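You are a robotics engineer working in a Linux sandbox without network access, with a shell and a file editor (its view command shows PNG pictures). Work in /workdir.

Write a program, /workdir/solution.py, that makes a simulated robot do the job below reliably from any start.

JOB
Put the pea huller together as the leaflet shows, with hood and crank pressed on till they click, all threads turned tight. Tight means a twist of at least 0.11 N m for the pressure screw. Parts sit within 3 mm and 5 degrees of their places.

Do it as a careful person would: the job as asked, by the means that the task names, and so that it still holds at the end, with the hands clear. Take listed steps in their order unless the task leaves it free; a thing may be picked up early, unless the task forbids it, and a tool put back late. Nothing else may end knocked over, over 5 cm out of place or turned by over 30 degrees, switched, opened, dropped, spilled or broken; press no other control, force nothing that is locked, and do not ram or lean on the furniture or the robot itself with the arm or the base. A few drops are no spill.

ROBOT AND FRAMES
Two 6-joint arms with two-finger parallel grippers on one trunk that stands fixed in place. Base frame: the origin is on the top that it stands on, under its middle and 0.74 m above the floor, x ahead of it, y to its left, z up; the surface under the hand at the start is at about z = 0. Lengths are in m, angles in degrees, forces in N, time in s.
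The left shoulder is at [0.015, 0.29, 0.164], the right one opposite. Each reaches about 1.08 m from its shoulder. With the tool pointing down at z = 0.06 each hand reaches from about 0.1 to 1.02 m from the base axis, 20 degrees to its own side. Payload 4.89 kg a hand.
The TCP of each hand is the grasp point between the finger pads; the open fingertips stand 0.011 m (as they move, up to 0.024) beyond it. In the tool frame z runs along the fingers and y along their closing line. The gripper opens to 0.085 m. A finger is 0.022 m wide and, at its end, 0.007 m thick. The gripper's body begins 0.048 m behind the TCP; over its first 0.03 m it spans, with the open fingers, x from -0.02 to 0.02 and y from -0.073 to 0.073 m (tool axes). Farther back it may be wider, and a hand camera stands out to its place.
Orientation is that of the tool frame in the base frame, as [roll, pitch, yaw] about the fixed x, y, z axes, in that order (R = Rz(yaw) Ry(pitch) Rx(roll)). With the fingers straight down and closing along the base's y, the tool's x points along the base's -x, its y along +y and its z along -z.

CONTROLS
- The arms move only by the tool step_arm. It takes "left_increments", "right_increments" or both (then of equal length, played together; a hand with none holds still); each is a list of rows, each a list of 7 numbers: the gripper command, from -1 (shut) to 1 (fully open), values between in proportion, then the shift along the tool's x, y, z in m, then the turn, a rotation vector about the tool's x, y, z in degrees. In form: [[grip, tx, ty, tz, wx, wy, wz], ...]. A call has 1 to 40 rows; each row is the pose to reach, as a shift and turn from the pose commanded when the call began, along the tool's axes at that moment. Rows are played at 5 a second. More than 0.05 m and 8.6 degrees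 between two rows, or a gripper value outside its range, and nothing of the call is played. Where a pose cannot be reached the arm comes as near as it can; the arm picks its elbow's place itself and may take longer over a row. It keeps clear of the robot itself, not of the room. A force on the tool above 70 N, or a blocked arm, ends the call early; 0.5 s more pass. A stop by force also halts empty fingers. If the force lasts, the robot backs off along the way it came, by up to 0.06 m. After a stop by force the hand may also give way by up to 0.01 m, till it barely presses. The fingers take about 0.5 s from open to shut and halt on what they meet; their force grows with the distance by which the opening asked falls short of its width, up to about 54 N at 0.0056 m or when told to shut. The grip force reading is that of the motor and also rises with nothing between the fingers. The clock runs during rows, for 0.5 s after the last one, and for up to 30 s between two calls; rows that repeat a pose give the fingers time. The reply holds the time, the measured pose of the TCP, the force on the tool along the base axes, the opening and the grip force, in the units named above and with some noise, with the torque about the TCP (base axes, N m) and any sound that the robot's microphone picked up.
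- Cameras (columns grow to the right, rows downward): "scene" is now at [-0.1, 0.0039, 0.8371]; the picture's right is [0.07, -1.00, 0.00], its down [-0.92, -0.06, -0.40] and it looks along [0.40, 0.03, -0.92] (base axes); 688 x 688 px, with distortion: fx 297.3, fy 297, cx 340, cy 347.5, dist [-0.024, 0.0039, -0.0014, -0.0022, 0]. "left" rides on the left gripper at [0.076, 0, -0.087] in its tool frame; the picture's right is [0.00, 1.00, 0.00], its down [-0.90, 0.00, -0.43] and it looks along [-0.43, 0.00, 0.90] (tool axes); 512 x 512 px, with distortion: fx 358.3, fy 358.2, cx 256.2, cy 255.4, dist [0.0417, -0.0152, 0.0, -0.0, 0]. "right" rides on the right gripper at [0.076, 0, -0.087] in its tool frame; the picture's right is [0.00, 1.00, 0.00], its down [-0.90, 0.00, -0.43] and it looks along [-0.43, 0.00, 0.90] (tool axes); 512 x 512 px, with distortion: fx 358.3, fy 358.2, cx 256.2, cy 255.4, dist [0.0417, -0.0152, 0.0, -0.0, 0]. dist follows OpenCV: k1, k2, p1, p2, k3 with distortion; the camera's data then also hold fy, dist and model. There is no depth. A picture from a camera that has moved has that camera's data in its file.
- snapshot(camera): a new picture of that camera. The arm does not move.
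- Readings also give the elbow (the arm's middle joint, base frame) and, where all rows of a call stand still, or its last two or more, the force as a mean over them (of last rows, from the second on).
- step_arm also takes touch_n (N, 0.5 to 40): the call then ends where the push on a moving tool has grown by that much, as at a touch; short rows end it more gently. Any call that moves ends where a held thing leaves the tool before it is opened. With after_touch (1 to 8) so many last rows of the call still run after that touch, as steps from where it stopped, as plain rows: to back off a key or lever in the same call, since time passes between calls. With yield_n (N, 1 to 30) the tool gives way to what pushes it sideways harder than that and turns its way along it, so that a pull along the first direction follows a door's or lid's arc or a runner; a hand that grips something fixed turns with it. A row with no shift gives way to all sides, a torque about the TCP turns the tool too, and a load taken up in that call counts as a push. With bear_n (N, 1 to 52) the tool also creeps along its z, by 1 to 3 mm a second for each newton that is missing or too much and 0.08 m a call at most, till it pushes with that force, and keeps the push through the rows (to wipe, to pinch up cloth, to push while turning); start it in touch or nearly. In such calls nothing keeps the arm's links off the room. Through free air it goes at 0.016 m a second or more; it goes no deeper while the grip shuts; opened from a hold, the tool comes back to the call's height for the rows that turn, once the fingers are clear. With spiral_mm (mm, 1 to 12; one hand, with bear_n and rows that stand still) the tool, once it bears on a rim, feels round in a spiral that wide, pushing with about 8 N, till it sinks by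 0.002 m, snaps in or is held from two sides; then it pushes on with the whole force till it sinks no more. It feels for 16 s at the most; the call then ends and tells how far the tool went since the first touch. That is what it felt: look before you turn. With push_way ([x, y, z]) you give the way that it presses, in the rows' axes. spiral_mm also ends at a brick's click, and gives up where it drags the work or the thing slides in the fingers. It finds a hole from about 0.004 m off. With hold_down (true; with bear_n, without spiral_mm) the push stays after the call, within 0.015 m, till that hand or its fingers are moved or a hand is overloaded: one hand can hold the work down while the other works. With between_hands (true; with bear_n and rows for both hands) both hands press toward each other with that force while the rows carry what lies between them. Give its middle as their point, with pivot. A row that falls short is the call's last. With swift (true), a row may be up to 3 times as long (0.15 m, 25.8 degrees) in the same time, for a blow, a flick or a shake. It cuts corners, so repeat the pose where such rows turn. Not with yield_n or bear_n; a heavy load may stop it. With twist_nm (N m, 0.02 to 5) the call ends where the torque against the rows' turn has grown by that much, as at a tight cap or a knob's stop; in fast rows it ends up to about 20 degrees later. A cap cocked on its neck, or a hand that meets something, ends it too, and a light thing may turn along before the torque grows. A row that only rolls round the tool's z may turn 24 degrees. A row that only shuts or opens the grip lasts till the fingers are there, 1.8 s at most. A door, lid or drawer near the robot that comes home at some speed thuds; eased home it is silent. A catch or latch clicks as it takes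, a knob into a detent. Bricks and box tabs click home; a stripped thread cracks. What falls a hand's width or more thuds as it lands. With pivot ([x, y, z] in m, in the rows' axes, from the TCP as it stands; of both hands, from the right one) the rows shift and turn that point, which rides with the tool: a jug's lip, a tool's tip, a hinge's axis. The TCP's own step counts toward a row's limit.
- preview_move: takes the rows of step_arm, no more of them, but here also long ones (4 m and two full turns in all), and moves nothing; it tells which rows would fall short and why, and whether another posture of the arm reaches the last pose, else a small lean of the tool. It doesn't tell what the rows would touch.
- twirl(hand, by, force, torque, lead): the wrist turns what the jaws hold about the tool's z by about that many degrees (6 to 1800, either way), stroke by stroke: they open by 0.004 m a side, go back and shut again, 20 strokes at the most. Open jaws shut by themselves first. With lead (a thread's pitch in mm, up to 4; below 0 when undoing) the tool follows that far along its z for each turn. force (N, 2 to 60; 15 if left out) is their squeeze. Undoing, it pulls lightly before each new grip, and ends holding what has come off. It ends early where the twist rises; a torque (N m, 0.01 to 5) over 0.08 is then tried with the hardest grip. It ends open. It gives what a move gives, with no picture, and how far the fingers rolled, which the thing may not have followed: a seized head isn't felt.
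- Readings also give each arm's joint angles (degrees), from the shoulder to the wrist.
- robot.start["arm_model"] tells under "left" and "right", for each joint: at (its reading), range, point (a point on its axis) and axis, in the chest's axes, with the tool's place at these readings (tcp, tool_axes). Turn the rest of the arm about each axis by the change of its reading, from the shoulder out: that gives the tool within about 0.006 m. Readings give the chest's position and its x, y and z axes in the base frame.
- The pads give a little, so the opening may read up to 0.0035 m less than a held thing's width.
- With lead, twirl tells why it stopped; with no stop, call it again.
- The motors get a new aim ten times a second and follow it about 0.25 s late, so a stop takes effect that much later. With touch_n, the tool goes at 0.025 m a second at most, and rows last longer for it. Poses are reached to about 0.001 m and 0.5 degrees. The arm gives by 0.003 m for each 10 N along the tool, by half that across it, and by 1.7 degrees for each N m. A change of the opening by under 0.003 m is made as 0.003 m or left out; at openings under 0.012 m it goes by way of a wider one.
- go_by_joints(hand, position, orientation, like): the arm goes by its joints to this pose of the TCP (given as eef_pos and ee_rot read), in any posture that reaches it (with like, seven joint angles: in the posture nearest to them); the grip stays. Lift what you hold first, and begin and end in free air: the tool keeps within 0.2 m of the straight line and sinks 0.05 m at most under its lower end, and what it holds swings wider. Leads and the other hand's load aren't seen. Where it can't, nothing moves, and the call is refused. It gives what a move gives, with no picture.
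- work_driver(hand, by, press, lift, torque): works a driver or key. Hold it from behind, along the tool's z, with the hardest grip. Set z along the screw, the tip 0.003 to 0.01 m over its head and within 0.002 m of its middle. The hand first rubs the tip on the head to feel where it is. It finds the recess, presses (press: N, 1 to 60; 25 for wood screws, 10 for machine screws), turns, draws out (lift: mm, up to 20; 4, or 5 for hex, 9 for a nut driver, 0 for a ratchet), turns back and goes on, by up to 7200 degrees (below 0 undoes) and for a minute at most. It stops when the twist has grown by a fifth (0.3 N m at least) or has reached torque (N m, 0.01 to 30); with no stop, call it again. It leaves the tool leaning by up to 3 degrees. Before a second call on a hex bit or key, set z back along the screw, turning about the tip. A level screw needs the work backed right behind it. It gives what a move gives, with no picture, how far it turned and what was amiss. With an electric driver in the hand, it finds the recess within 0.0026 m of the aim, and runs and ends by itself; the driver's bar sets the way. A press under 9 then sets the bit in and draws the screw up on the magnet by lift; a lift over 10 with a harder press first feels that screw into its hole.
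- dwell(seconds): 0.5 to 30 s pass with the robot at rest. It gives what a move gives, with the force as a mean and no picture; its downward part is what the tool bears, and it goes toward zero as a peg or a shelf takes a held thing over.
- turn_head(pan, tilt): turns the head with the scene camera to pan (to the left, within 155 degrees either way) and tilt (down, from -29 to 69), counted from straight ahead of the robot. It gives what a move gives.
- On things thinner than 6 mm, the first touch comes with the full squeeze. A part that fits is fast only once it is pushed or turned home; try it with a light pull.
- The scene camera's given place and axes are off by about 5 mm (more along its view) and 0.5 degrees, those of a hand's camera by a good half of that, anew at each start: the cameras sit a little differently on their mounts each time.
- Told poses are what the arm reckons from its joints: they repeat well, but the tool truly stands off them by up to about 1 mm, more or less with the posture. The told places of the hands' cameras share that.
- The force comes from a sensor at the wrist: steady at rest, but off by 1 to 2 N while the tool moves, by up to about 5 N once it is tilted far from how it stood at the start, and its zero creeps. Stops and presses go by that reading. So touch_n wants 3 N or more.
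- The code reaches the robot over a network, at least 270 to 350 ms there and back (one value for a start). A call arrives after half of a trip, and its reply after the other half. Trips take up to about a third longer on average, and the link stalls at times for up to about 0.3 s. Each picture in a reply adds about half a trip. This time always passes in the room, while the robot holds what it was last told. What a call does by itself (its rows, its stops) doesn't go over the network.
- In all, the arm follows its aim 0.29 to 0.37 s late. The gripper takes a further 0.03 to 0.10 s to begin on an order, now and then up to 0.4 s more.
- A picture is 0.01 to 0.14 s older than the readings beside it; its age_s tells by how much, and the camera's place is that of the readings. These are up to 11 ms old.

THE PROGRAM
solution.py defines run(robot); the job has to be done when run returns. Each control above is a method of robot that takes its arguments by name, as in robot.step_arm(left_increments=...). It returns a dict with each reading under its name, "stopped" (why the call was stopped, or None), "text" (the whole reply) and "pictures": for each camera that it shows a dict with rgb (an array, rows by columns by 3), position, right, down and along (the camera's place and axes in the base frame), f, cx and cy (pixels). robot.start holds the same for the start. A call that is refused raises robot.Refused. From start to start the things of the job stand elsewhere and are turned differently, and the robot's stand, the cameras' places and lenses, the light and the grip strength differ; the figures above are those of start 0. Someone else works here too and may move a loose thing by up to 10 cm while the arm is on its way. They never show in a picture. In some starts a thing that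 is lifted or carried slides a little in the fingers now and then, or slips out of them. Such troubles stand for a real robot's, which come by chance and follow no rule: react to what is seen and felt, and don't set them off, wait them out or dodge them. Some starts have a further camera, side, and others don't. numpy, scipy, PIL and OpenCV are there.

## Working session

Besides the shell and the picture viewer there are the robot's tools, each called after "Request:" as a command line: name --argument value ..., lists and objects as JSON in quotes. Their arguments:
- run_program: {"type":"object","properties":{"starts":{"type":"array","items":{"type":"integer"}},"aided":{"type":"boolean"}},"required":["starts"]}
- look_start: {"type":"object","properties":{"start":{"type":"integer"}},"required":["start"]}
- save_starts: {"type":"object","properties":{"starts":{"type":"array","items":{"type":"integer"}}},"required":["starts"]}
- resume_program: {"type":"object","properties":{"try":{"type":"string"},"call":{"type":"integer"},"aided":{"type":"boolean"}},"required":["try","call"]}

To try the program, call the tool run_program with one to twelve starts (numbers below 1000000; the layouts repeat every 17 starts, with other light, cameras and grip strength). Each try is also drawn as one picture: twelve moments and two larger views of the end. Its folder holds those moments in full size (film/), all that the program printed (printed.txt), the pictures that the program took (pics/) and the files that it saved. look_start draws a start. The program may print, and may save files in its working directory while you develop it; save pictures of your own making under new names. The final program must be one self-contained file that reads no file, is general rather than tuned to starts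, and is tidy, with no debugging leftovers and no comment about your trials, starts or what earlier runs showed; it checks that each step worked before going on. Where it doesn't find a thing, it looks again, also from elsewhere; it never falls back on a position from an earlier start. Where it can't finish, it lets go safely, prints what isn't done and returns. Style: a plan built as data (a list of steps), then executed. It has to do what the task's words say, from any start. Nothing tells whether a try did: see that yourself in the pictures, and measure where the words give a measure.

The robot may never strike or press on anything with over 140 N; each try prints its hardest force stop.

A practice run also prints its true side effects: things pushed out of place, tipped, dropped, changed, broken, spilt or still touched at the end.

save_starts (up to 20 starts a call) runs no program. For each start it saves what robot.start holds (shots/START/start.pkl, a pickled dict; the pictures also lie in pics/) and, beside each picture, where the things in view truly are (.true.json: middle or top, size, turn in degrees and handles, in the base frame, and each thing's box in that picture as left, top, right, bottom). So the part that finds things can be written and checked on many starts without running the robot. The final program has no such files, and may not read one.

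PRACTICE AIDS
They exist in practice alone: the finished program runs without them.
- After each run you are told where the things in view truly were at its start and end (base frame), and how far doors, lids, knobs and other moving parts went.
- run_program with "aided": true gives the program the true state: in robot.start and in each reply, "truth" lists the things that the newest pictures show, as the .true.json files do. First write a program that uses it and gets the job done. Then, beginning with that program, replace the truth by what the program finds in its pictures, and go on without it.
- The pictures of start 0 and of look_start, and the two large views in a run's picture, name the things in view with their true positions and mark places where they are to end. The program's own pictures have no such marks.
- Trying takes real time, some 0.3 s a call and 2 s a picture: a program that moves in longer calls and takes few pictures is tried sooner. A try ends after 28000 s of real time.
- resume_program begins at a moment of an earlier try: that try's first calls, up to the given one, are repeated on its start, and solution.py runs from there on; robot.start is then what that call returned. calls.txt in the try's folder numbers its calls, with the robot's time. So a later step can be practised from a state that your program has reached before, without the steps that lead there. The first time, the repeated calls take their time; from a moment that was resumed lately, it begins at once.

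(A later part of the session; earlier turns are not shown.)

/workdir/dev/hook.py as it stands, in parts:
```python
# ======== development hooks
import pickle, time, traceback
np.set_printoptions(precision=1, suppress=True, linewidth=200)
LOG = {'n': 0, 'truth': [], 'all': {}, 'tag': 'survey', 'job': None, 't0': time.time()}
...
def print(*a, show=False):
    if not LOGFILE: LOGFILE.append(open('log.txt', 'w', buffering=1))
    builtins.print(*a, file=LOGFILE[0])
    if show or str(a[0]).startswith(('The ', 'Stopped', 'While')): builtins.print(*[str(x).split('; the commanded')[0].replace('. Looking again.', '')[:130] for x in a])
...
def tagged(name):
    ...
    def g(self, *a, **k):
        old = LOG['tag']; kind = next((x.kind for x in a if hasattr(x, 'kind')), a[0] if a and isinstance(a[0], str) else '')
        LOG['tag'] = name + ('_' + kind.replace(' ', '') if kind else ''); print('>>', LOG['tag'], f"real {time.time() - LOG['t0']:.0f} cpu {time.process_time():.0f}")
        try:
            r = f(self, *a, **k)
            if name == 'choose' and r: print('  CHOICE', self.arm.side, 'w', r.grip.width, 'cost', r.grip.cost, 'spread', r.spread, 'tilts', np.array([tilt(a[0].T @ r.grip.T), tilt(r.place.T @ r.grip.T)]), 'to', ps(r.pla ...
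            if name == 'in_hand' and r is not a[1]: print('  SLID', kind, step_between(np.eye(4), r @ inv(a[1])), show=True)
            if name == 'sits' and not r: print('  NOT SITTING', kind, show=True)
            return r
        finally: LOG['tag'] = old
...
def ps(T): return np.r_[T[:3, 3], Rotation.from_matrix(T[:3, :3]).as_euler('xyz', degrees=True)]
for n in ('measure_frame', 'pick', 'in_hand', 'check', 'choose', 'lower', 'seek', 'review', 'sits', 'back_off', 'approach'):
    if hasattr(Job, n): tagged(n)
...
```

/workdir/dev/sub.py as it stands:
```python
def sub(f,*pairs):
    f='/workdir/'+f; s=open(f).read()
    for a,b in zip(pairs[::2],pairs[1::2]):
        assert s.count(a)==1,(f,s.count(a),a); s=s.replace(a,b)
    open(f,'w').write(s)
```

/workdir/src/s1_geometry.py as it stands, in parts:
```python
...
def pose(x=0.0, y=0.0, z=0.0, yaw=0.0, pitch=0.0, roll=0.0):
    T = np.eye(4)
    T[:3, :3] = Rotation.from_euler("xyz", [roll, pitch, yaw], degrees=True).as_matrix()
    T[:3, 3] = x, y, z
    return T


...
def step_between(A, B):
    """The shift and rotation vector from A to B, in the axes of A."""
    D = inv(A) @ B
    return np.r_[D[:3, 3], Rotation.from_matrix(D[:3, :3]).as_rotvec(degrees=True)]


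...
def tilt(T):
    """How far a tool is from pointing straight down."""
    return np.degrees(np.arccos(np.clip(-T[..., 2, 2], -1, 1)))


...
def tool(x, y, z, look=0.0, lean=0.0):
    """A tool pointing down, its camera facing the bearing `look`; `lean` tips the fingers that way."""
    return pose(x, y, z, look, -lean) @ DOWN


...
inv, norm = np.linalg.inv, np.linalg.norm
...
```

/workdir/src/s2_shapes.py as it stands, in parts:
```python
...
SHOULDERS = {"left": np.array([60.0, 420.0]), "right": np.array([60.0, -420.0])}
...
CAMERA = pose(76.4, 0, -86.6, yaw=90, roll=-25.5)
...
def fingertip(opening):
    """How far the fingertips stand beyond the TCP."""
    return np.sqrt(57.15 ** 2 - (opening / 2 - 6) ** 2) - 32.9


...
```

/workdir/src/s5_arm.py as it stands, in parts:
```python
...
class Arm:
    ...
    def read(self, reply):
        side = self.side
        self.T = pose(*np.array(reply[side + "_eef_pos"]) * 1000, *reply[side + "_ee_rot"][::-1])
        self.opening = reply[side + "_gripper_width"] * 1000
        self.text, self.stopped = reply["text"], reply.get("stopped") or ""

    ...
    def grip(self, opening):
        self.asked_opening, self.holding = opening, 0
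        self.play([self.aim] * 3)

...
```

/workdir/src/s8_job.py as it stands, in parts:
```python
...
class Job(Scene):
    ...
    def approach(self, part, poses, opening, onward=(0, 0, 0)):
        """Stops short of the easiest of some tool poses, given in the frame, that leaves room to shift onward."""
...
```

```bash
cd /workdir && cat src/s6_parts.py src/s7_scene.py
```

```text
# ---------------------------------------------------------------- how the parts lie and how they are held

Grip = namedtuple("Grip", "T width cost")
Kind = namedtuple("Kind", "grips stances twins")
X, Y, Z = pose(yaw=90), pose(), pose(roll=90)
MAKESHIFT = 3  # Grips that cost this much are too rough to fit a part with; they only bring it to the table.


def pinch(point, axis, width, depth, cost=0.0):
    """Grips from all sides that close along an axis of a part, the fingertips `depth` beyond a point of it."""
    return [Grip(pose(*point) @ axis @ pose(pitch=angle) @ pose(yaw=yaw) @ pose(x, 0, z - fingertip(width)), width, cost + extra)
            for angle in range(0, 360, 15) for yaw in (0, 180) for x, z, extra in ((0, depth, 0), (7, 3.5, 4), (-7, 3.5, 4))]


def lying(kind, pitch=0, roll=0, z=0):
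    T = pose(pitch=pitch, roll=roll)
    return pose(z=z - SHAPES[kind].heights(T)[0]) @ T


def kind_of(kind, grips, stances, twins=(pose(),)):
    """Stances are pitch, roll and height, each with the number of regrips that it is away from upright."""
    return Kind(grips, [(lying(kind, *stance), regrips) for stance, regrips in stances.items()], np.array(twins))


HALF_TURN = pose(), pose(yaw=180)
ROLLS = [pose(pitch=angle) for angle in range(0, 360, 15)]
ROLLER_GRIPS = pinch((0, 0, 0), X, 30, 7.5) + pinch((0, 25, 0), X, 30, 7.5, 2) + pinch((0, -25, 0), X, 30, 7.5, 2)
PAN_WALLS = [grip for x, y, yaw in ((49, 0, -90), (0, 45, 0), (0, -45, 180))
             for grip in pinch((x, y, 28), pose(yaw=yaw, roll=-3), 1.4, 7, MAKESHIFT)]
ROLLER_STANCES = {(0, 0, 8): np.inf, (0, 0): 0}
KINDS = {kind: kind_of(kind, *traits) for kind, traits in {
    "pan": (pinch((-71, 0, 28), Y, 17.2, 12) + pinch((-71, 0, 28), Z, 8.9, 8, 1) + PAN_WALLS,
            {(0, 0): 0, (90, 0): 1, (0, 90): 2, (0, -90): 2, (0, 180): 2}),
    "white roller": (ROLLER_GRIPS, ROLLER_STANCES, ROLLS),
    "black roller": (ROLLER_GRIPS, ROLLER_STANCES, [roll @ turn for roll in ROLLS for turn in HALF_TURN]),
    "block": (pinch((0, 0, 22), Y, 20.8, 7) + pinch((0, 0, 14), Y, 20.8, 6, 1) + pinch((0, 0, 20), X, 22, 7, 1)
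              + pinch((0, 0, 14.7), Z, 29.5, 5, 2), {(0, 0): 0, (0, 90): 1, (90, 0): 1, (0, 180): 2}, HALF_TURN),
    "chute": (pinch((-24, 0, 30), Y, 12, 6.5) + pinch((-24, 0, 30), X, 64, 6, 2) + pinch((0, 57, 8), Y, 7.6, 6, 3)
              + pinch((0, -57, 8), Y, 7.6, 6, 3), {(0, 0): 0, (-90, 0): 1, (0, 180): 2}),
    "hood": (pinch((0, 0, 17), X, 56, 9) + pinch((0, 0, 11), X, 56, 7, 1) + pinch((0, 30, 13), X, 56, 7, 2)
             + pinch((20, 0, 13), Z, 26.1, 9, 2), {(0, 0): 0, (0, 90): 1, (90, 0): 2, (0, 180): 2}, HALF_TURN),
    "screw": (pinch((0, 0, 23), X, 25.4, 7.5) + pinch((0, 0, 7), X, 7.4, 5, 3),
              {(0, 0): 0, (62, 0): 1, (90, 0): 1, (180, 0): 2}, [pose(yaw=angle) for angle in range(0, 360, 20)]),
    "crank": (pinch((55, -50, 0), X, 20, 6) + pinch((55, -50, 0), Z, 20, 6) + pinch((30, -20, 0), Y, 7.6, 5, 3),
              {(0, 0): 0, (0, 180): 0}),
}.items()}
STOCK = ("leaflet", "hood", "pan", "black roller", "white roller", "roller rest", "chute", "crank", "screw holder",
         "block", "block", "screw", "screw")


def stances_of(kind):
    return [T for T, _ in KINDS[kind].stances] if kind in KINDS else [pose()]


@lru_cache(maxsize=None)
def straddles(kind, index, spread):
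    """Whether the fingers, opened by `spread`, can come round a part and close on it without touching it elsewhere."""
    grip, part = KINDS[kind].grips[index], [(SHAPES[kind], np.eye(4))]
    return clearance(PALM, grip.T, part) > 3 and all(
        clearance(fingers_shape(round(grip.width + gap)), grip.T @ pose(z=z), part) > least
        for gap, z, least in ((3, 0, 0.3), (spread, 0, 1), (spread, -20, 1)))


class Thing:
    """Something on the table. One that does not lie in a stance is `aloft`, and keeps the views that showed it."""

    def __init__(self, kind, sighting, views=()):
        self.kind, self.shape, self.T, self.aloft = kind, SHAPES[kind], sighting.T, sighting.aloft
        self.views, self.step = list(views), None

    @property
    def centre(self):
        return apply(self.T, self.shape.centre)

    def fit(self, step, frame):
        self.step, self.T = step, frame @ step.settled


# ---------------------------------------------------------------- knowing where things are

class Missing(Exception):
    """A thing that no view shows."""


# Places of the hand (x, y to its own side, z), with the bearing and the lean of its camera.
TOURS = ([(400, 520, 330, 0, -20), (400, 170, 330, 0, -20), (170, 170, 330, 0, -20)],
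         [(330, 0, 300, 0, 0), (150, 200, 300, -90, -10), (330, 330, 300, 90, 0), (150, 700, 330, 0, -25),
          (-50, 200, 330, 0, -20)])
# Bearing, lean and distance.
FRAME_VIEWS = (-150, 0, 300), (-90, 20, 360), (-45, 10, 280), (0, -10, 490), (0, 0, 320), (45, 10, 280), (90, 20, 360), (150, 0, 300)


def facing(point, look, lean, distance):
    """The tool pose from which the camera has a point in view at a distance, clear of the fingers."""
    return tool(*point, look, lean) @ pose(*-CAMERA[:3, 3]) @ CAMERA @ pose(0, 0.1 * distance, -distance) @ inv(CAMERA)


class Scene:
    def __init__(self, robot):
        self.sounds, self.things = [], []
        self.arms = [Arm(robot, side, self.sounds) for side in ("right", "left")]
        self.arm, self.table = self.arms[0], None

    def bodies(self, *but):
        return [(thing.shape, thing.T) for thing in self.things if thing not in but]

    def obstacles(self, *but):
        return self.bodies(*but) + [(ROBOT, np.eye(4))]

    def free_height(self, hanging=25):
        """The height at which the TCP passes over the huller with something hanging below it."""
        tops = [thing.shape.heights(thing.T)[1] for thing in self.things if thing.kind != "leaflet"]
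        return max([140, *tops]) + 30 + hanging

    def use(self, arm):
        for other in self.arms:
            if other is not arm:
                other.park()
        self.arm = arm

    def visit(self, T):
        self.arm.asked_opening = self.arm.WIDEST
        self.arm.travel(T, self.free_height())
        return self.arm.look()

    def visit_all(self, poses):
        return [self.visit(T) for T in poses if self.arm.can_reach([T], self.free_height())]

    def tour(self, arm, places):
        self.use(arm)
        return self.visit_all([tool(x, arm.sign * y, z, arm.sign * look, lean) for x, y, z, look, lean in places])

    def tours(self, places):
        return [view for arm in sorted(self.arms, key=lambda arm: arm is not self.arm) for view in self.tour(arm, places)]

    def search(self, kind, views, *but):
        return Search(SHAPES[kind], views, self.bodies(*but), self.table)

    def note(self, kind, views):
        """Adds a thing that stands upright in the views."""
        search = self.search(kind, views)
        found = search.best(search.sightings(stances_of(kind)[:1]))
        if found.convincing:
            self.things.append(Thing(kind, found))
        return found.convincing

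    def survey(self):
        """Both arms look over the table and measure the frame; then all that shows is noted."""
        views, spots = [], np.zeros((0, 2))
        for arm in self.arms:
            own = self.tour(arm, TOURS[0])
            spots = np.vstack([spots, measure_table(arm, own)])
            self.table = np.percentile(spots, (0.05, 99.95), axis=0) + [[-5], [5]]
            views += own
            if not (self.things or self.note("frame", views) or self.note("frame", self.tour(arm, TOURS[1]))):
                raise Missing("the frame was not found")
            views += self.measure_frame()
        missing = [kind for kind in STOCK if not self.note(kind, views)]
        if missing:
            views += self.tours(TOURS[1])
            for kind in missing:
                self.note(kind, views)

    def measure_frame(self):
        """Views of the frame from all sides tell where it stands for this arm, and how its camera sits."""
        arm, frame = self.arm, self.things[0]
        poses = [frame.T @ facing((-30, 0, 70), *view) for view in FRAME_VIEWS]
        views = self.visit_all(sorted((T for T in poses if arm.effort(T) < np.inf), key=lambda T: arm.posture(T)[2]))
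        arm.frame, agreed = calibrate(arm, frame.T, views)
        if len(views) < 2 or agreed < 0.5:
            raise Trouble("the frame could not be measured")
        frame.T = arm.frame
        return views

    def look_around(self, point, distance, count, *but):
        """Slanted views of a point from different sides, as near and as unhindered as there is room for."""
        cloud, bodies, options, views = point + 14 * np.vstack([np.eye(3), -np.eye(3)[:2]]), self.obstacles(), [], []
        for arm, look, (lean, price), extra in product(self.arms, range(0, 360, 45), ((15, 0), (-10, 0.7)), (0, 60, 120)):
            T = facing(point, look, lean, distance + extra)
            if arm.effort(T) < np.inf and arm.room(T, arm.WIDEST, bodies) > 20:
                eye = apply(T, CAMERA[:3, 3])
                blind = hidden(eye, cloud, [*self.obstacles(*but), (UPPER_ARM, arm.links(T)[0])]).mean()
                options.append([price + extra / 100 + 0.3 * arm.effort(T) + 4 * blind, arm, T, unit(eye - point)])
        while options and len(views) < count:
            options.sort(key=lambda option: option[0] + 1.5 * (option[1] is not self.arm))
            _, arm, T, way = options.pop(0)
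            self.use(arm)
            if arm.can_reach([T], self.free_height()):
                views.append(self.visit(T))
                for option in options:
                    option[0] += max(3 - 3.3 * norm(option[3] - way), 0)
        return views

    def sight(self, kind, views, seats, around=None):
        """The best pose of a part in the views: in its seat, lying on the table or anywhere else."""
        search = self.search(kind, views)
        found = search.sightings(stances_of(kind), around) + search.sightings((), around)
        return search.best(found + [search.refine(self.arm.frame @ seat, True, 0) for seat in seats])

    def seek(self, kind, seats, point=None):
        """Looks for a part round a point and then all over the table, and examines the likeliest spot closely."""
        rounds = [lambda: self.look_around(point, 340, 2)] if point is not None else []
        rounds += [lambda places=places: self.tours(places) for places in TOURS]
        for look in rounds:
            views, spot = look(), None
            for close in False, True, True:
                views = self.look_around(spot, 170 + SHAPES[kind].radius, 3) if close else views
                found = self.sight(kind, views, seats, spot) if views else None
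                if found is None or found.colour < 0.2:
                    break
                if close and found.convincing:
                    self.things.append(Thing(kind, found, views))
                    return self.things[-1]
                spot = apply(found.T, SHAPES[kind].centre)
        raise Missing(f"the {kind} was not found")

    def confirm(self, part, view, leeway, rivals=False):
        """Measures a part anew; it has to lie as it was thought to, and no rival pose may suit the view better."""
        search = self.search(part.kind, [view], part)
        T = self.search(part.kind, [view, *part.views[:2]], part).refine(part.T, True).T if part.aloft else part.T
        found = search.refine(T, doubt=-0.1)
        if not found.convincing or part.shape.mismatch(found.T, part.T) > leeway:
            raise Trouble("it does not lie where it was seen")
        if rivals:
            rival = search.best([found, *search.sightings(stances_of(part.kind), part.centre, 30)])
            if part.shape.mismatch(rival.T, found.T) > 3:
                raise Trouble("it may lie another way round")
        part.T = T if part.aloft else found.T

    def sits(self, part, views):
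        """Whether the views show a fitted part in its place."""
        seat = self.arm.frame @ part.step.settled
        T, agreed = fit(part.shape, seat, views, (2,) * 6, others=self.bodies(part))
        return agreed > 0.5 and part.shape.mismatch(T, seat) < 4
```

```bash
cd /workdir && cat src/s8_job.py
```

```text
# ---------------------------------------------------------------- handling the parts

Place = namedtuple("Place", "T way force short cost regrips", defaults=(5, 8, 0, 0))
Choice = namedtuple("Choice", "arm start index grip spread place")
Hold = namedtuple("Hold", "T sag")

# How much wider than a part the fingers open, the least room round the hand, and the price of making do with that.
SQUEEZES = (18, 6, 0), (18, 1.5, 0.7), (9, 1, 1.8)
RELEASE = 11
NUDGES = (0, 0), (1.2, 0), (-1.2, 0), (0, 1.2), (0, -1.2), (0, 0)
PUSHES = 16, 24, 32, 40, 46, 52, 52
TORQUE, PITCH = 0.2, 2.0


class Job(Scene):
    def __init__(self, robot):
        super().__init__(robot)
        self.failures = Counter()

    def shifted(self, T, offset):
        """T, shifted along the frame's axes."""
        return pose(*self.arm.frame[:3, :3] @ offset) @ T

    # -------- where a part can go

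    def seats(self, part, step, arm):
        """The places of a part in the huller; only the nearest one if the part is almost there."""
        seats = [arm.frame @ seat @ twin for seat in step.seats for twin in KINDS[part.kind].twins]
        if self.at_seat(part, step):
            seats = [min(seats, key=lambda T: apart(T, part.T)[1])]
        way = step.way[-1:] if self.at_seat(part, step) else step.way
        return [Place(T, [self.shifted(T, offset) for offset in way], step.force, step.short) for T in seats]

    def at_seat(self, part, step):
        seats = [self.arm.frame @ seat @ twin for seat in step.seats for twin in KINDS[part.kind].twins]
        return any(gap < 28 and turn < 25 for gap, turn in (apart(T, part.T) for T in seats))

    def spots(self, part, arm):
        """Free places on the table, the cheaper the nearer to upright they bring a part."""
        grid = np.mgrid[120:421:20, -420:421:20, 10:11].reshape(3, -1).T
        free = np.min([shape.distance(apply(inv(T), grid)) for shape, T in self.obstacles(part)], 0) - part.shape.radius
        price = (60 - free).clip(0) / 20 + norm(grid - part.centre, axis=1) / 300 + np.abs(grid[:, 1]) / 300
        price[(free < 5) | (np.abs(norm(grid[:, :2] - arm.shoulder, axis=1) - 480) > 180)] = np.inf
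        places = []
        for _ in range(3):
            k = np.argmin(price)
            for stance, regrips in KINDS[part.kind].stances:
                centred = pose(*-apply(stance, part.shape.centre)[:2]) @ stance
                for T in [pose(*grid[k, :2], 0, yaw) @ centred for yaw in range(0, 360, 30)]:
                    places.append(Place(T, [pose(z=25) @ T], cost=price[k] + 15 * regrips, regrips=regrips))
            price[norm(grid - grid[k], axis=1) < 90] = np.inf
        return places

    def options(self, part, T, places, dearest=np.inf):
        """For a part at T: the arms, grips and places that leave room for the hand, the easiest first."""
        kind, bodies = KINDS[part.kind], self.obstacles(part)
        starts, grips, options = T @ kind.twins, np.array([grip.T for grip in kind.grips]), []
        for arm in [arm for arm in self.arms if places[arm]]:
            picks = arm.effort(starts[:, None] @ grips) + 0.5 * (arm is not self.arm)
            puts = arm.effort(np.array([place.T for place in places[arm]])[:, None] @ grips)
            puts += [[place.cost] for place in places[arm]]
            for g in [g for g, grip in enumerate(kind.grips) if grip.cost < dearest]:
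                for s, p in product(np.argsort(picks[:, g])[:9], np.argsort(puts[:, g])[:40]):
                    cost = picks[s, g] + puts[p, g] + kind.grips[g].cost + 0.6 * self.failures[part.kind, arm, g]
                    options += [(cost + extra, arm, g, s, p, *rest) for *rest, extra in SQUEEZES if cost < np.inf]

        @lru_cache(maxsize=None)
        def pick_room(arm, g, s, spread):
            T, width = starts[s] @ grips[g], kind.grips[g].width
            stages = (0, width), (0, width + spread), (-45, width + spread + 10), (-110, arm.WIDEST)
            return least(arm.room(T @ pose(z=z), min(opening, arm.WIDEST), bodies) for z, opening in stages)

        @lru_cache(maxsize=None)
        def put_room(arm, g, p):
            T, width = places[arm][p].T @ grips[g], kind.grips[g].width
            stages = (0, width), (0, width + RELEASE), (-45, width + RELEASE)
            return least(arm.room(T @ pose(z=z), opening, bodies) for z, opening in stages)

        for _, arm, g, s, p, spread, margin in sorted(options, key=lambda option: option[0]):
            if pick_room(arm, g, s, spread) > margin and straddles(part.kind, g, spread) and put_room(arm, g, p) > 0.5:
                yield Choice(arm, starts[s], g, kind.grips[g], spread, places[arm][p])

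    def choose(self, part, places, dearest=np.inf):
        """The easiest option that the arm can reach and that is no dead end, or None."""
        known = {}

        def once(key, test):
            return known[key] if key in known else known.setdefault(key, test())

        def leads_on(place):
            better = {arm: [other for other in places[arm] if other.regrips < place.regrips] for arm in self.arms}
            return place.regrips == 0 or any(self.options(part, place.T, better))

        def reaches(arm, poses, hanging):
            self.use(arm)
            return arm.can_reach(poses, self.free_height(hanging))

        for choice in self.options(part, part.T, places, dearest):
            arm, place, grip = choice.arm, choice.place, choice.grip.T
            down, into = [choice.start @ grip @ pose(z=z) for z in (-110, 0)], [T @ grip for T in (*place.way, place.T)]
            if (once(place.T.tobytes(), lambda: leads_on(place))
                    and once((arm, down[-1].tobytes()), lambda: reaches(arm, down, 25))
                    and once((arm, into[-1].tobytes()), lambda: reaches(arm, into, 50))):
                return choice
            if len(known) > 80:
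                break
        return None

    # -------- moving a part

    def pick(self, part, grip, spread):
        """Looks at the part twice on the way down and grips it."""
        arm = self.arm
        self.confirm(part, self.visit(part.T @ grip.T @ pose(z=-110)), 10, rivals=not part.views)
        arm.asked_opening = grip.width + spread + 10
        arm.go(part.T @ grip.T @ pose(z=-45))
        self.confirm(part, arm.look(), 3)
        arm.asked_opening, T = grip.width + spread, part.T @ grip.T
        arm.go(T @ pose(z=-38), within=0.8)
        if arm.feel(T, 8, pace=5) > 2:
            raise Trouble("the fingers met something on their way down")
        arm.grasp(grip.width)
        held = twist(step_between(arm.T, T) * (1, 0, 1, 0, 1, 0)) @ inv(grip.T)
        return Hold(held, self.sag(part, held))

    def sag(self, part, held):
        """How much farther out between the pads the part shows than it is taken to be."""
        view = self.arm.look()
        T, _ = fit(part.shape, view.hand @ held, [view], (0, 0, 6, 0, 0, 0), view.hand, reaches=(10, 6, 4, 3, 2, 2))
        return (inv(view.hand) @ T - held)[2, 3]

    def in_hand(self, part, hold):
        """The part's pose in the hand, corrected if it has slid since it was gripped."""
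        slide = self.sag(part, hold.T) - hold.sag
        return pose(z=slide) @ hold.T if slide > 1.2 else hold.T

    def carry(self, part, held, way):
        """Lifts the part, carries it over everything and goes along the way."""
        arm = self.arm
        if arm.feel(pose(z=25) @ arm.aim, 15, pace=8) > 10:
            raise Trouble("it is caught on something")
        hanging = max(T[2, 3] - part.shape.heights(T @ held)[0] for T in (arm.T, way[0] @ inv(held)))
        arm.travel(way[0] @ inv(held), self.free_height(max(hanging, 30)))
        for T in way[1:]:
            arm.go(T @ inv(held), pace=20)

    def lower(self, part, hold, place):
        """Moves the part into its place by touch, trying a little to each side if it sticks."""
        arm, held, gate = self.arm, hold.T, place.way[-1]
        inward = unit(place.T[:3, 3] - gate[:3, 3])
        for a, b in NUDGES:
            nudge = pose(a, b, 0) if abs(inward[2]) > 0.5 else pose(a, 0, b)
            if apart(arm.T @ held, gate)[0] < 8:
                held = self.in_hand(part, hold)
                arm.go(nudge @ gate @ inv(held), pace=10, within=0.6)
            if arm.feel(pose(*3 * inward) @ nudge @ place.T @ inv(held), place.force) - 3 < place.short:
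                part.T = arm.T @ held
                return
            arm.go(nudge @ gate @ inv(held), pace=10, within=4)
        raise Trouble("it did not go into its place")

    def move(self, part, choice, lift=True):
        """Brings a part to a place and keeps hold of it; one that will not go in is put back."""
        self.use(choice.arm)
        self.failures[part.kind, choice.arm, choice.index] += 1
        part.T = choice.start
        hold = self.pick(part, choice.grip, choice.spread)
        back = Place(part.T, [pose(z=25) @ part.T], short=np.inf)
        self.things.remove(part)
        try:
            if lift:
                self.carry(part, hold.T, choice.place.way)
            self.lower(part, hold, choice.place)
        except Trouble:
            if lift and self.arm.holding:
                self.carry(part, hold.T, back.way)
                self.lower(part, hold, back)
            raise
        self.failures[part.kind, choice.arm, choice.index] -= 1
        self.things.append(part)
        part.aloft, part.views = False, []

    def bring(self, part, step):
        """Brings a part into the huller, by way of the table where no one grip does that."""
        for _ in range(5):
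            near, seats = self.at_seat(part, step), {arm: self.seats(part, step, arm) for arm in self.arms}
            choice = (near or not part.aloft) and self.choose(part, seats, MAKESHIFT)
            if choice:
                self.move(part, choice, lift=not near)
                return choice.grip
            choice = self.choose(part, {arm: self.spots(part, arm) for arm in self.arms})
            if not choice:
                break
            self.move(part, choice)
            self.arm.let_go(choice.grip.width + RELEASE)
        raise Trouble("no grip reaches it")

    # -------- the ways to finish a step

    def approach(self, part, poses, opening, onward=(0, 0, 0)):
        """Stops short of the easiest of some tool poses, given in the frame, that leaves room to shift onward."""
        bodies = self.obstacles(part)
        options = [(arm.effort(T) + apart(arm.T, T)[1] / 100 + 2 * (arm is not self.arm), arm, T)
                   for arm in self.arms for T in arm.frame @ np.array(poses)]
        for effort, arm, T in sorted(options, key=lambda option: option[0]):
            ends = [T, self.shifted(T, onward)]
            if effort < np.inf and least(arm.room(end, opening, bodies) for end in ends) > 1:
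                self.use(arm)
                if arm.can_reach([T @ pose(z=-35), *ends], self.free_height()):
                    if apart(arm.T, T)[0] > 60 or apart(arm.T, T)[1] > 30:
                        arm.travel(T @ pose(z=-35), self.free_height())
                    arm.grip(opening)
                    arm.go(T @ pose(z=-30), within=0.8)
                    return T
        raise Trouble("no hand gets at it")

    def press(self, way):
        """Pushes harder and harder till the part is heard to click home."""
        way = self.arm.frame[:3, :3] @ way
        for force in PUSHES:
            if self.sounds[-1:] in (["snap"], ["click"]):
                break
            self.arm.bear(way, force)
        self.arm.bear(way, 2)
        if self.sounds[-1:] not in (["snap"], ["click"]):
            raise Trouble("it did not click")

    def set_down(self, part, step, grip):
        self.arm.let_go(grip.width + RELEASE)

    def snap_hood(self, part, step, grip):
        """Presses on the middle of the hood with the fingertips."""
        self.arm.let_go(grip.width + RELEASE)
        top = part.shape.heights(step.settled)[1] + fingertip(0)
        T = self.approach(part, [tool(0, 0, top, look) for look in range(0, 360, 90)], 0)
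        self.arm.feel(pose(z=-4) @ T, 5, pace=4)
        self.press((0, 0, -1))
        self.arm.go(pose(z=40) @ T, pace=10, within=4)

    def tighten(self, part, step, grip):
        """Turns a screw in by its knob, gripped straight from above, till it is tight."""
        knob = tool(*step.settled[:2, 3], part.T[2, 3] + 15.5 + fingertip(25.4))
        if tilt(self.arm.T) > 2 or apart(self.arm.T, self.arm.frame @ knob)[0] > 2.5:
            self.arm.let_go(grip.width + RELEASE)
            T = self.approach(part, [knob @ pose(yaw=yaw) for yaw in range(0, 360, 45)], 44)
            self.arm.feel(T, 8, pace=5)
            self.arm.grasp(25.4)
        tight = any(self.arm.twirl(TORQUE, PITCH) for _ in range(5))
        self.arm.let_go(44)
        if not tight:
            raise Trouble("it did not turn tight")

    def snap_crank(self, part, step, grip):
        """Pushes the crank home, then leads its handle round with a fingertip till it hangs down."""
        self.press((0, 1, 0))
        self.arm.let_go(grip.width + RELEASE)
        spoke = (inv(self.arm.frame) @ part.T)[:3, 0]
        start = np.degrees(np.arctan2(spoke[0], -spoke[2]))
        side = np.copysign(1, start)
        angles = np.linspace(start + 5 * side, 0, int(abs(start) / 5) + 2)
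        tips = [apply(step.settled @ pose(pitch=-angle), (55, -50, 10 * side)) + (7.2 * side, 0, 0) for angle in angles]
        T = self.approach(part, [tool(*tips[0], 90, lean) @ pose(z=-fingertip(0), yaw=yaw)
                                 for lean, yaw in ((15, 0), (25, 0), (35, 0), (45, 180))], 0, tips[-1] - tips[0])
        self.arm.feel(T, 8, pace=5)
        self.arm.play([self.shifted(T, tip - tips[0]) for tip in tips + tips[-1:]], touch_n=20)
        self.arm.go(self.shifted(self.arm.aim, (5 * side, 0, 0)) @ pose(z=-45), pace=15, within=4)

    # -------- one step of the plan

    def in_place(self, part):
        """Looks at a fitted part from two sides and, in doubt, from more."""
        distance = 170 + part.shape.radius
        return any(self.sits(part, self.look_around(part.centre, distance, count, part)) for count in (2, 3))

    def back_off(self):
        """Lets go and draws the hand up, as far as it goes."""
        arm = self.arm
        with suppress(Trouble):
            arm.grip(min(arm.opening + RELEASE, arm.WIDEST))
        with suppress(Trouble):
            arm.play(line(arm.aim, arm.aim @ pose(z=-30), pace=10))
        with suppress(Trouble):
            arm.play(line(arm.aim, at_height(arm.aim, max(arm.aim[2, 3], self.free_height()))))

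    def perform(self, step, point=None):
        """Fits one part. After any trouble the part is sought afresh, starting where it was last known to be."""
        self.sounds.clear()
        finished = point is not None
        part = next((thing for thing in self.things if thing.kind == step.kind and not thing.step and not finished), None)
        for _ in range(8):
            try:
                part = part or self.seek(step.kind, step.seats, point)
                if finished and part.shape.mismatch(part.T, self.arm.frame @ step.settled) < 3:
                    return part.fit(step, self.arm.frame)
                finished = False
                step.finish(self, part, step, self.bring(part, step))
                finished = True
                part.fit(step, self.arm.frame)
                if self.in_place(part):
                    return None
                raise Trouble("it does not sit in its place")
            except Trouble as trouble:
                print(f"The {step.kind}: {trouble}. Looking again.")
                if part:
                    point = part.centre if part in self.things else at_height(self.arm.T, 20)[:3, 3]
                self.things, part = [thing for thing in self.things if thing is not part], None
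                self.back_off()
        raise Trouble(f"the {step.kind} could not be fitted")

    def review(self):
        """Looks the finished huller over, and fits again what has come out of its place."""
        views = self.look_around(apply(self.arm.frame, (-50, -20, 70)), 330, 2)
        for part in [thing for thing in self.things if thing.step and thing.step.shows]:
            if not (self.sits(part, views) or self.in_place(part)):
                self.things.remove(part)
                self.perform(part.step, part.centre)

    def stand_down(self):
        self.back_off()
        for arm in sorted(self.arms, key=lambda arm: arm is not self.arm):
            try:
                arm.park()
            except Trouble as trouble:
                print(f"While clearing the hands: {trouble}.")


# ---------------------------------------------------------------- the plan

class Step:
    """A part, its seat in the frame, and the way there as offsets from the seat.

    It goes in with `force` and may stop `short` of the seat before `finish` takes over; then it lies as `settled`.
    `turns` are further angles about the rollers' axis at which it goes on; `shows` tells if it stays in sight.
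    """

    def __init__(self, kind, seat, way, finish=Job.set_down, force=8, short=2.5, settled=None, turns=(), shows=True):
        self.kind, self.way, self.finish, self.force, self.short, self.shows = kind, way, finish, force, short, shows
        self.seats = [seat @ pose(pitch=turn) for turn in (0, *turns)]
        self.settled = seat if settled is None else settled


PLAN = [
    Step("pan", pose(-67.7, 0, 8), [(-30, 0, 140), (-30, 0, 16), (0, 0, 14)], force=5),
    Step("white roller", pose(0, 0, 80), [(0, 0, 68)], shows=False),
    Step("black roller", pose(0, 0, 110), [(0, 0, 38)], shows=False),
    Step("block", pose(0, -57, 116), [(0, 0, 26)], shows=False),
    Step("block", pose(0, 57, 116), [(0, 0, 26)], shows=False),
    Step("chute", pose(-34, 0, 67.5), [(0, 0, 26)], settled=pose(-34, 0, 67.7, pitch=-3.2)),
    Step("hood", pose(0, 0, 128), [(0, 0, 26)], Job.snap_hood, short=3.5),
    Step("screw", pose(0, -57, 147), [(0, 0, 20)], Job.tighten, force=4, short=8),
    Step("screw", pose(0, 57, 147), [(0, 0, 20)], Job.tighten, force=4, short=8),
    Step("crank", pose(0, -71, 80), [(0, -26, 0)], Job.snap_crank, force=6, short=4,
         settled=pose(0, -71, 80, pitch=90), turns=range(15, 181, 15)),
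]


def run(robot):
    job = Job(robot)
    try:
        job.survey()
        for step in PLAN:
            job.perform(step)
        job.review()
    except (Trouble, Missing) as trouble:
        done = [thing.step for thing in job.things]
        print(f"Stopped: {trouble}. Not done: {', '.join(step.kind for step in PLAN if step not in done) or 'the last check'}.")
    job.stand_down()
```

```bash
cd /workdir && ls dev runs && cat dev/kit.py dev/show.py dev/lg.sh dev/sub.py dev/data.py dev/t12.py
```

```text
dev:
acc.py
aided.py
col.py
col2.py
data.py
dimfit.py
dims.py
e1.py
e2.py
e3.py
e4.py
e5.py
e6.py
e7.py
e8.py
e9.py
f_frame.py
f_frame2.py
f_pads.py
f_parts.py
find.py
frame.fit
frame_left.fit
frame_right.fit
geo.py
h1.py
hook.py
kit.py
lg.sh
lib0.py
lib1.py
mont.py
show.py
sub.py
t1.py
t10.py
t11.py
t12.py
t2.py
t3.py
t4.py
t5.py
t6.py
t7.py
t8.py
t9.py
tb.py
tmp1.py
tri.py
ver.py
w1.py
x1.py

runs:
002_start0
003_start0
004_start0
005_start0
006_start0
007_start0
008_start0
009_start0
010_start0
012_start0
013_start0
014_start0
015_start0
016_start0
017_start1
017_start2
017_start3
017_start4
017_start5
017_start6
018_start2
019_start2
020_start2
021_start1
021_start10
021_start11
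021_start3
021_start4
021_start7
021_start8
021_start9
022_start12
022_start13
022_start14
022_start15
022_start16
022_start9
import sys, os, glob, pickle
W='/workdir/'
exec(''.join(open(W+f'src/{n}.py').read() for n in ('s1_geometry','s2_shapes','s3_vision')+(('s4_finding',) if os.path.exists(W+'src/s4_finding.py') else ())))
np.set_printoptions(precision=2, suppress=True, linewidth=200)
class FakeArm:
    def __init__(s, opening=85): s.opening=opening; s.mount_error=np.eye(4); s.told_mount=CAMERA
def draw(v, items, scale=1.5, crop=None, gain=1.3, flip=False, text=None, others=(), centre=None):
    img=cv2.resize(np.clip(v.rgb[:,:,::-1]*gain,0,255).astype(np.uint8),None,fx=scale,fy=scale,interpolation=cv2.INTER_CUBIC)
    allp=[]
    for k,it in enumerate(items):
        sh,T=it[:2]; col=it[2] if len(it)>2 else (255,0,255)
        idx=sh.outline(apply(inv(T),v.T[:3,3])); P=apply(T,sh.points[idx]); allp.append(v.project(P))
        if sh is not v.fingers: P=P[v.shows(apply(T,sh.points[idx]+0.7*sh.outward[idx]),others)]
        for p in (v.project(P)+0.5)*scale-0.5: cv2.circle(img,(int(round(p[0]*8)),int(round(p[1]*8))),6,col,-1,cv2.LINE_AA,3)
    if crop:
        uv=allp[0] if centre is None else np.array([centre]); c=((uv.min(0)+uv.max(0))/2).clip(0,511)*scale
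        img=cv2.getRectSubPix(img,crop,(float(int(c[0]))+0.5,float(int(c[1]))+0.5))
    if flip: img=np.ascontiguousarray(img[::-1,::-1])
    if text: cv2.putText(img,text,(4,14),0,0.45,(0,255,255),1,cv2.LINE_AA)
    return img
def sheet(ims,out=W+'tmp/a.jpg',cols=3):
    ims=list(ims)
    while len(ims)%cols: ims.append(ims[0]*0)
    cv2.imwrite(out,np.vstack([np.hstack(ims[r:r+cols]) for r in range(0,len(ims),cols)]),[1,90])
from kit import *
import argparse
def load(f, arms={}):
    d=pickle.load(open(f,'rb')); a=FakeArm(d['opening']); a.T=d['hand']; a.mount=d['mount']; a.side=d['side']
    pic=dict(d['pic']); pic['rgb']=cv2.imdecode(d['png'],1)
    v=View(pic,a); v.d=d; v.name=os.path.basename(f)[:-4]; v.file=f; v.truth=d['truth']; return v
if __name__=='__main__':
    a=argparse.ArgumentParser(); a.add_argument('files',nargs='+'); a.add_argument('-c',type=int,default=4); a.add_argument('-s',type=float,default=0.9); a.add_argument('-g',type=float,default=1.2); a.add_argument('-n',action='store_true'); a=a.parse_args()
    ims=[]
    for f in a.files:
        v=load(f); ims.append(draw(v,[] if a.n else [(SHAPES[k],T) for k,T,_ in v.d['things']],a.s,gain=a.g,flip=True,text=f.split('/')[-2][:14]+' '+v.name))
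    sheet(ims,cols=min(a.c,len(ims)))
#!/bin/bash
# lg.sh run pattern before after
grep -v "^>> find\|^>> choose\|^>> in_hand" /workdir/runs/$1/log.txt | grep -B${3:-10} -A${4:-2} "$2" | cut -c1-${5:-170} | sed 's/stopped in row \([0-9]*\) (\(left\|right\) hand):/stop\1/'
def sub(f,*pairs):
    f='/workdir/'+f; s=open(f).read()
    for a,b in zip(pairs[::2],pairs[1::2]):
        assert s.count(a)==1,(f,s.count(a),a); s=s.replace(a,b)
    open(f,'w').write(s)
from show import *
NAMES = {'pea pan': 'pan', 'white drive roller': 'white roller', 'black rubber roller': 'black roller', 'bearing block': 'block', 'feed chute': 'chute',
         'huller hood': 'hood', 'pressure screw': 'screw', 'huller crank': 'crank', 'huller leaflet': 'leaflet', 'roller rest': 'roller rest', 'screw holder': 'screw holder'}
def views(run, pat='v*'):
    fs=sorted(glob.glob(f'{W}runs/{run}/v*.pkl')); mounts={}
    for f in fs[::-1]:
        d=pickle.load(open(f,'rb')); mounts.setdefault(d['side'],d['mount'])
        if len(mounts)==2: break
    vs=[load(f) for f in sorted(glob.glob(f'{W}runs/{run}/{pat}.pkl'))]
    for v in vs: v.arm.mount=mounts[v.d['side']]; v.run=run
    return vs
RUNS=[os.path.basename(r) for r in sorted(glob.glob(W+'runs/013*')+glob.glob(W+'runs/017*')+glob.glob(W+'runs/021*'))]
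import sys,time; sys.path.insert(0,'/workdir/tmp')
from clean import *
import pickle,glob
np.set_printoptions(precision=1,suppress=True,linewidth=200)
for look,lean,d,d2 in (0,0,230,340),(-90,20,250,360),(0,-10,380,490):
    print((tool(-30,0,70,look,lean)@CAMERA@pose(0,.25*d,-d)@inv(CAMERA))[:3,3],facing((-30,0,70),look,lean,d2)[:3,3])
class R:
    class Refused(Exception): pass
    start=pickle.load(open('/workdir/shots/1/start.pkl','rb'))
Arm.can_reach=lambda s,p,h: True; Arm.park=lambda s: None
for run in sys.argv[1:]:
    d=pickle.load(open(sorted(glob.glob(f'/workdir/runs/{run}/v*pick*'))[0],'rb')); job=Job(R)
    job.things=[Thing(k,Sighting(T,False,0,0,0,0)) for k,T,f in d['things']]
    for a in job.arms: a.frame=job.things[0].T
    for step in PLAN:
        part=next(t for t in job.things if t.kind==step.kind and not t.step); t0=time.time()
        c=job.choose(part,lambda arm:job.seats(part,step,arm)) ; tag=''
        if not c: c=job.choose(part,lambda arm:job.spots(part,arm)); tag='VIA TABLE'
        if c:
            P,Q=part.T@c.grip.T,c.place.T@c.grip.T
            print(run,step.kind,tag,job.arm.side,'w',c.grip.width,'cost',c.grip.cost,'spread',c.spread,'tilt',np.array([tilt(P),tilt(Q)]),'look',bearing(-Q[:2,0]).round(),'at',part.centre,c.place.T[:3,3],f'{time.time()-t0:.1f}s')
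        else: print(run,step.kind,'NONE')
        part.fit(step,job.arm.frame)
```

```bash
cd /workdir/dev && python3 - <<'E'
from sub import sub
sub('src/s8_job.py', '''        T = self.approach(part, [tool(*tips[0], 90, lean) @ pose(z=-fingertip(0), yaw=yaw)
                                 for lean, yaw in ((15, 0), (25, 0), (35, 0), (45, 180))], 0, tips[-1] - tips[0])''',
'''        poses = [tool(*tips[0], 90, lean) @ pose(z=-fingertip(0)) for lean in (15, 25, 35)]
        T = self.approach(part, poses, 0, tips[-1] - tips[0])''')
sub('dev/hook.py', "import pickle, time, traceback\n", "import pickle, time, traceback, warnings\nwarnings.simplefilter('ignore', UserWarning)\n",
"""print('  CHOICE', self.arm.side, 'w', r.grip.width, 'cost', r.grip.cost, 'spread', r.spread, 'tilts', np.array([tilt(a[0].T @ r.grip.T), tilt(r.place.T @ r.grip.T)]), 'to', ps(r.place.T))""",
"""print('  CHOICE', r.arm.side, 'w', r.grip.width, 'cost', r.grip.cost, 'spread', r.spread, 'tilts', np.array([tilt(r.start @ r.grip.T), tilt(r.place.T @ r.grip.T)]), 'to', ps(r.place.T))""",
"""if name == 'in_hand' and r is not a[1]: print('  SLID', kind, step_between(np.eye(4), r @ inv(a[1])), show=True)""",
"""if name == 'in_hand' and r is not a[1].T: print('  SLID', kind, round((r - a[1].T)[2, 3], 1), show=True)
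            if name == 'sag': print('  SAG', kind, round(r, 2))""",
"'in_hand', 'check', 'choose'", "'in_hand', 'sag', 'in_place', 'snap_crank', 'choose'")
sub('dev/kit.py', "if sh is not v.fingers: P", "P",
"""class FakeArm:
    def __init__(s, opening=85): s.opening=opening; s.mount_error=np.eye(4); s.told_mount=CAMERA
""", """exec(open(W+'src/s5_arm.py').read())
class FakeArm(Arm):
    def __init__(s, opening=85, side='right'):
        s.opening=opening; s.side=side; s.sign, s.shoulder = 1 if side == "left" else -1, SHOULDERS[side]
""")
sub('dev/show.py', "FakeArm(d['opening'])", "FakeArm(d['opening'],d['side'])", "a.side=d['side']", "a.table_hue=d['hue']")
E
cd /workdir && ./build.sh dev/hook.py
```

```text
built
```

Request:
run_program --starts '[9,12,15,16,0,2]'

```text
start 9: the program ran to its end; ended at 1142 s after 532 calls; force stops 0; side effects: none; picture: runs/023_start9/film.png
truly, at the start (base frame, m): pea pan middle [0.297, 0.325, 0.018], turned 93.0 degrees; white drive roller middle [0.284, -0.078, 0.023], turned 74.0 degrees; black rubber roller middle [0.348, -0.066, 0.023], turned 15.0 degrees; bearing block middle [0.143, -0.087, 0.015], turned 25.0 degrees; bearing block middle [0.203, -0.088, 0.015], turned 134.0 degrees; huller hood middle [0.331, 0.47, 0.013], turned -80.0 degrees; pressure screw middle [0.381, -0.241, 0.014], turned -169.0 degrees; pressure screw middle [0.053, -0.252, 0.014], turned -164.0 degrees; huller crank middle [0.105, -0.002, 0.01], turned 5.0 degrees; huller leaflet middle [0.522, 0.229, 0.133], turned -89.0 degrees; roller rest middle [0.316, -0.066, 0.007], turned -90.0 degrees
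truly, at the end (base frame, m): pea pan middle [0.36, -0.399, 0.069], turned -120.0 degrees; white drive roller middle [0.284, -0.078, 0.023], turned 74.0 degrees; black rubber roller middle [0.348, -0.066, 0.023], turned 15.0 degrees; bearing block middle [0.143, -0.087, 0.015], turned 25.0 degrees; bearing block middle [0.203, -0.088, 0.015], turned 134.0 degrees; feed chute middle [0.185, 0.523, 0.019], turned 14.0 degrees; huller hood middle [0.333, 0.474, 0.013], turned -78.0 degrees; pressure screw middle [0.381, -0.241, 0.014], turned -169.0 degrees; pressure screw middle [0.053, -0.252, 0.014], turned -164.0 degrees; huller crank middle [0.105, -0.002, 0.01], turned 5.0 degrees
The pan: it slipped out of the fingers
The pan: no grip reaches it
The pan: no grip reaches it
The pan: it does not lie where it was seen
The pan: no grip reaches it
  SLID pan 2.7
The pan: it may lie another way round
The pan: it does not lie where it was seen
The pan: it does not lie where it was seen
Stopped: the pan could not be fitted. Not done: pan, white roller, black roller, block, block, chute, hood, screw, screw, crank.

start 12: the program ran to its end; ended at 1035 s after 451 calls; force stops 0; side effects: none; picture: runs/023_start12/film.png
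truly, at the start (base frame, m): pea pan middle [0.248, 0.067, 0.018], turned 7.0 degrees; white drive roller middle [0.198, -0.333, 0.023], turned 73.0 degrees; black rubber roller middle [0.262, -0.323, 0.023], turned 14.0 degrees; bearing block middle [0.331, -0.361, 0.015], turned -159.0 degrees; bearing block middle [0.331, -0.418, 0.015], turned -150.0 degrees; feed chute middle [0.063, 0.262, 0.019], turned 127.0 degrees; huller hood middle [0.21, 0.309, 0.013], turned -115.0 degrees; pressure screw middle [0.325, -0.205, 0.014], turned -69.0 degrees; pressure screw middle [0.271, -0.111, 0.014], turned -92.0 degrees; huller crank middle [0.003, -0.261, 0.01], turned 11.0 degrees; huller leaflet middle [0.514, -0.129, 0.133], turned -92.0 degrees; screw holder middle [0.215, -0.465, 0.009], turned 0.0 degrees
truly, at the end (base frame, m): pea pan middle [0.103, -0.1, 0.026], turned -90.0 degrees; white drive roller middle [0.191, -0.111, 0.08], turned -180.0 degrees; black rubber roller middle [0.19, -0.099, 0.11], turned 0.0 degrees; bearing block middle [0.19, -0.156, 0.131], turned -90.0 degrees; bearing block middle [0.19, -0.043, 0.131], turned -90.0 degrees; feed chute middle [0.135, -0.1, 0.086], turned -90.0 degrees; huller hood middle [0.19, -0.1, 0.141], turned -90.0 degrees; pressure screw middle [0.19, -0.043, 0.161], turned -54.0 degrees; pressure screw middle [0.19, -0.157, 0.161], turned -23.0 degrees; huller crank middle [0.19, -0.207, 0.052], turned 180.0 degrees
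The block: it may lie another way round

start 15: the program ran to its end; ended at 1043 s after 451 calls; force stops 0; side effects: none; picture: runs/023_start15/film.png
truly, at the start (base frame, m): pea pan middle [0.375, 0.222, 0.018], turned -16.0 degrees; white drive roller middle [0.297, -0.115, 0.023], turned 76.0 degrees; black rubber roller middle [0.36, -0.101, 0.023], turned 17.0 degrees; bearing block middle [0.169, -0.133, 0.015], turned -153.0 degrees; bearing block middle [0.405, 0.023, 0.015], turned 23.0 degrees; feed chute middle [0.377, 0.439, 0.019], turned -74.0 degrees; huller hood middle [0.099, 0.222, 0.013], turned 53.0 degrees; pressure screw middle [0.46, -0.302, 0.014], turned 152.0 degrees; pressure screw middle [0.493, -0.164, 0.014], turned 95.0 degrees; huller crank middle [0.112, -0.039, 0.01], turned 19.0 degrees; huller leaflet middle [0.599, 0.085, 0.133], turned -92.0 degrees; roller rest middle [0.328, -0.102, 0.007], turned -89.0 degrees; screw holder middle [0.315, -0.265, 0.009], turned 0.0 degrees
truly, at the end (base frame, m): pea pan middle [0.203, 0.1, 0.026], turned -90.0 degrees; white drive roller middle [0.29, 0.089, 0.08], turned 180.0 degrees; black rubber roller middle [0.29, 0.101, 0.11], turned 0.0 degrees; bearing block middle [0.29, 0.157, 0.131], turned -90.0 degrees; bearing block middle [0.29, 0.044, 0.131], turned 90.0 degrees; feed chute middle [0.235, 0.1, 0.086], turned -90.0 degrees; huller hood middle [0.29, 0.1, 0.141], turned 90.0 degrees; pressure screw middle [0.29, 0.043, 0.161], turned -144.0 degrees; pressure screw middle [0.29, 0.157, 0.161], turned 125.0 degrees; huller crank middle [0.289, -0.007, 0.052], turned 180.0 degrees
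  SLID block 3.2
  SLID block 3.3
The chute: it may lie another way round
The hood: it slipped out of the fingers

start 16: the program ran to its end; ended at 1030 s after 438 calls; force stops 0; side effects: none; picture: runs/023_start16/film.png
truly, at the start (base frame, m): pea pan middle [0.238, 0.056, 0.018], turned -87.0 degrees; white drive roller middle [0.284, -0.327, 0.023], turned 72.0 degrees; black rubber roller middle [0.348, -0.318, 0.023], turned 13.0 degrees; bearing block middle [0.398, -0.102, 0.015], turned -37.0 degrees; bearing block middle [0.474, -0.314, 0.015], turned 123.0 degrees; feed chute middle [0.105, 0.261, 0.019], turned -56.0 degrees; huller hood middle [0.331, 0.315, 0.013], turned 99.0 degrees; pressure screw middle [0.417, -0.191, 0.014], turned -168.0 degrees; huller crank middle [0.102, -0.198, 0.01], turned 1.0 degrees; huller leaflet middle [0.596, -0.033, 0.133], turned -90.0 degrees; screw holder middle [0.315, -0.465, 0.009], turned 0.0 degrees; roller rest middle [0.316, -0.317, 0.007], turned -92.0 degrees
truly, at the end (base frame, m): pea pan middle [0.203, -0.1, 0.026], turned -90.0 degrees; white drive roller middle [0.291, -0.111, 0.08], turned -180.0 degrees; feed chute middle [0.235, -0.1, 0.086], turned -90.0 degrees; huller hood middle [0.29, -0.1, 0.141], turned 90.0 degrees; pressure screw middle [0.29, -0.157, 0.161], turned -159.0 degrees; pressure screw middle [0.29, -0.043, 0.161], turned -59.0 degrees; huller crank middle [0.289, -0.207, 0.052], turned 180.0 degrees
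The chute: it slipped out of the fingers
  SLID hood 1.5

start 0: the program ran to its end; ended at 603 s after 278 calls; force stops 0; side effects: none; picture: runs/023_start0/film.png
truly, at the start (base frame, m): pea pan middle [0.246, 0.16, 0.018], turned -86.0 degrees; white drive roller middle [0.299, -0.25, 0.023], turned 70.0 degrees; black rubber roller middle [0.364, -0.243, 0.023], turned 11.0 degrees; bearing block middle [0.213, -0.363, 0.015], turned 111.0 degrees; bearing block middle [0.428, -0.282, 0.015], turned -21.0 degrees; feed chute middle [0.262, 0.349, 0.019], turned 98.0 degrees; huller hood middle [0.392, 0.342, 0.013], turned 86.0 degrees; pressure screw middle [0.441, -0.356, 0.014], turned 170.0 degrees; huller crank middle [0.159, -0.176, 0.01], turned 15.0 degrees; huller leaflet middle [0.56, 0.096, 0.133], turned -89.0 degrees; roller rest middle [0.332, -0.24, 0.007], turned -94.0 degrees; screw holder middle [0.315, -0.365, 0.009], turned 0.0 degrees
truly, at the end (base frame, m): pea pan middle [0.26, 0.18, 0.069], turned 120.0 degrees; white drive roller middle [0.299, -0.25, 0.023], turned 70.0 degrees; black rubber roller middle [0.364, -0.243, 0.023], turned 11.0 degrees; bearing block middle [0.213, -0.363, 0.015], turned 111.0 degrees; bearing block middle [0.428, -0.282, 0.015], turned -21.0 degrees; feed chute middle [0.262, 0.349, 0.019], turned 98.0 degrees; huller hood middle [0.392, 0.342, 0.013], turned 86.0 degrees; pressure screw middle [0.081, -0.276, 0.014], turned -21.0 degrees; pressure screw middle [0.441, -0.356, 0.014], turned 170.0 degrees; huller crank middle [0.159, -0.176, 0.01], turned 15.0 degrees
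The pan: it does not lie where it was seen
The pan: it does not lie where it was seen
The pan: it does not lie where it was seen
Stopped: the pan was not found. Not done: pan, white roller, black roller, block, block, chute, hood, screw, screw, crank.

start 2: the program ran to its end; ended at 950 s after 403 calls; force stops 0; side effects: none; picture: runs/023_start2/film.png
truly, at the start (base frame, m): pea pan middle [0.358, 0.135, 0.018], turned 160.0 degrees; white drive roller middle [0.305, -0.269, 0.023], turned 64.0 degrees; black rubber roller middle [0.37, -0.268, 0.023], turned 5.0 degrees; bearing block middle [0.406, -0.078, 0.015], turned -5.0 degrees; bearing block middle [0.471, -0.335, 0.015], turned -57.0 degrees; feed chute middle [0.199, 0.158, 0.019], turned -154.0 degrees; huller hood middle [0.351, 0.272, 0.013], turned 177.0 degrees; pressure screw middle [0.186, -0.144, 0.014], turned 174.0 degrees; pressure screw middle [0.392, -0.496, 0.014], turned 142.0 degrees; huller crank middle [0.114, -0.22, 0.01], turned 5.0 degrees; huller leaflet middle [0.604, -0.054, 0.133], turned -80.0 degrees; screw holder middle [0.315, -0.415, 0.009], turned 0.0 degrees
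truly, at the end (base frame, m): pea pan middle [0.202, -0.051, 0.026], turned -90.0 degrees; white drive roller middle [0.29, -0.061, 0.08], turned 180.0 degrees; black rubber roller middle [0.29, -0.05, 0.11], turned 0.0 degrees; feed chute middle [0.235, -0.05, 0.086], turned -90.0 degrees; huller hood middle [0.29, -0.05, 0.141], turned -90.0 degrees; pressure screw middle [0.29, -0.107, 0.161], turned 111.0 degrees; pressure screw middle [0.29, 0.007, 0.161], turned -134.0 degrees; huller crank middle [0.289, -0.157, 0.053], turned 180.0 degrees
  SLID block 5.1
  NOT SITTING pan
```

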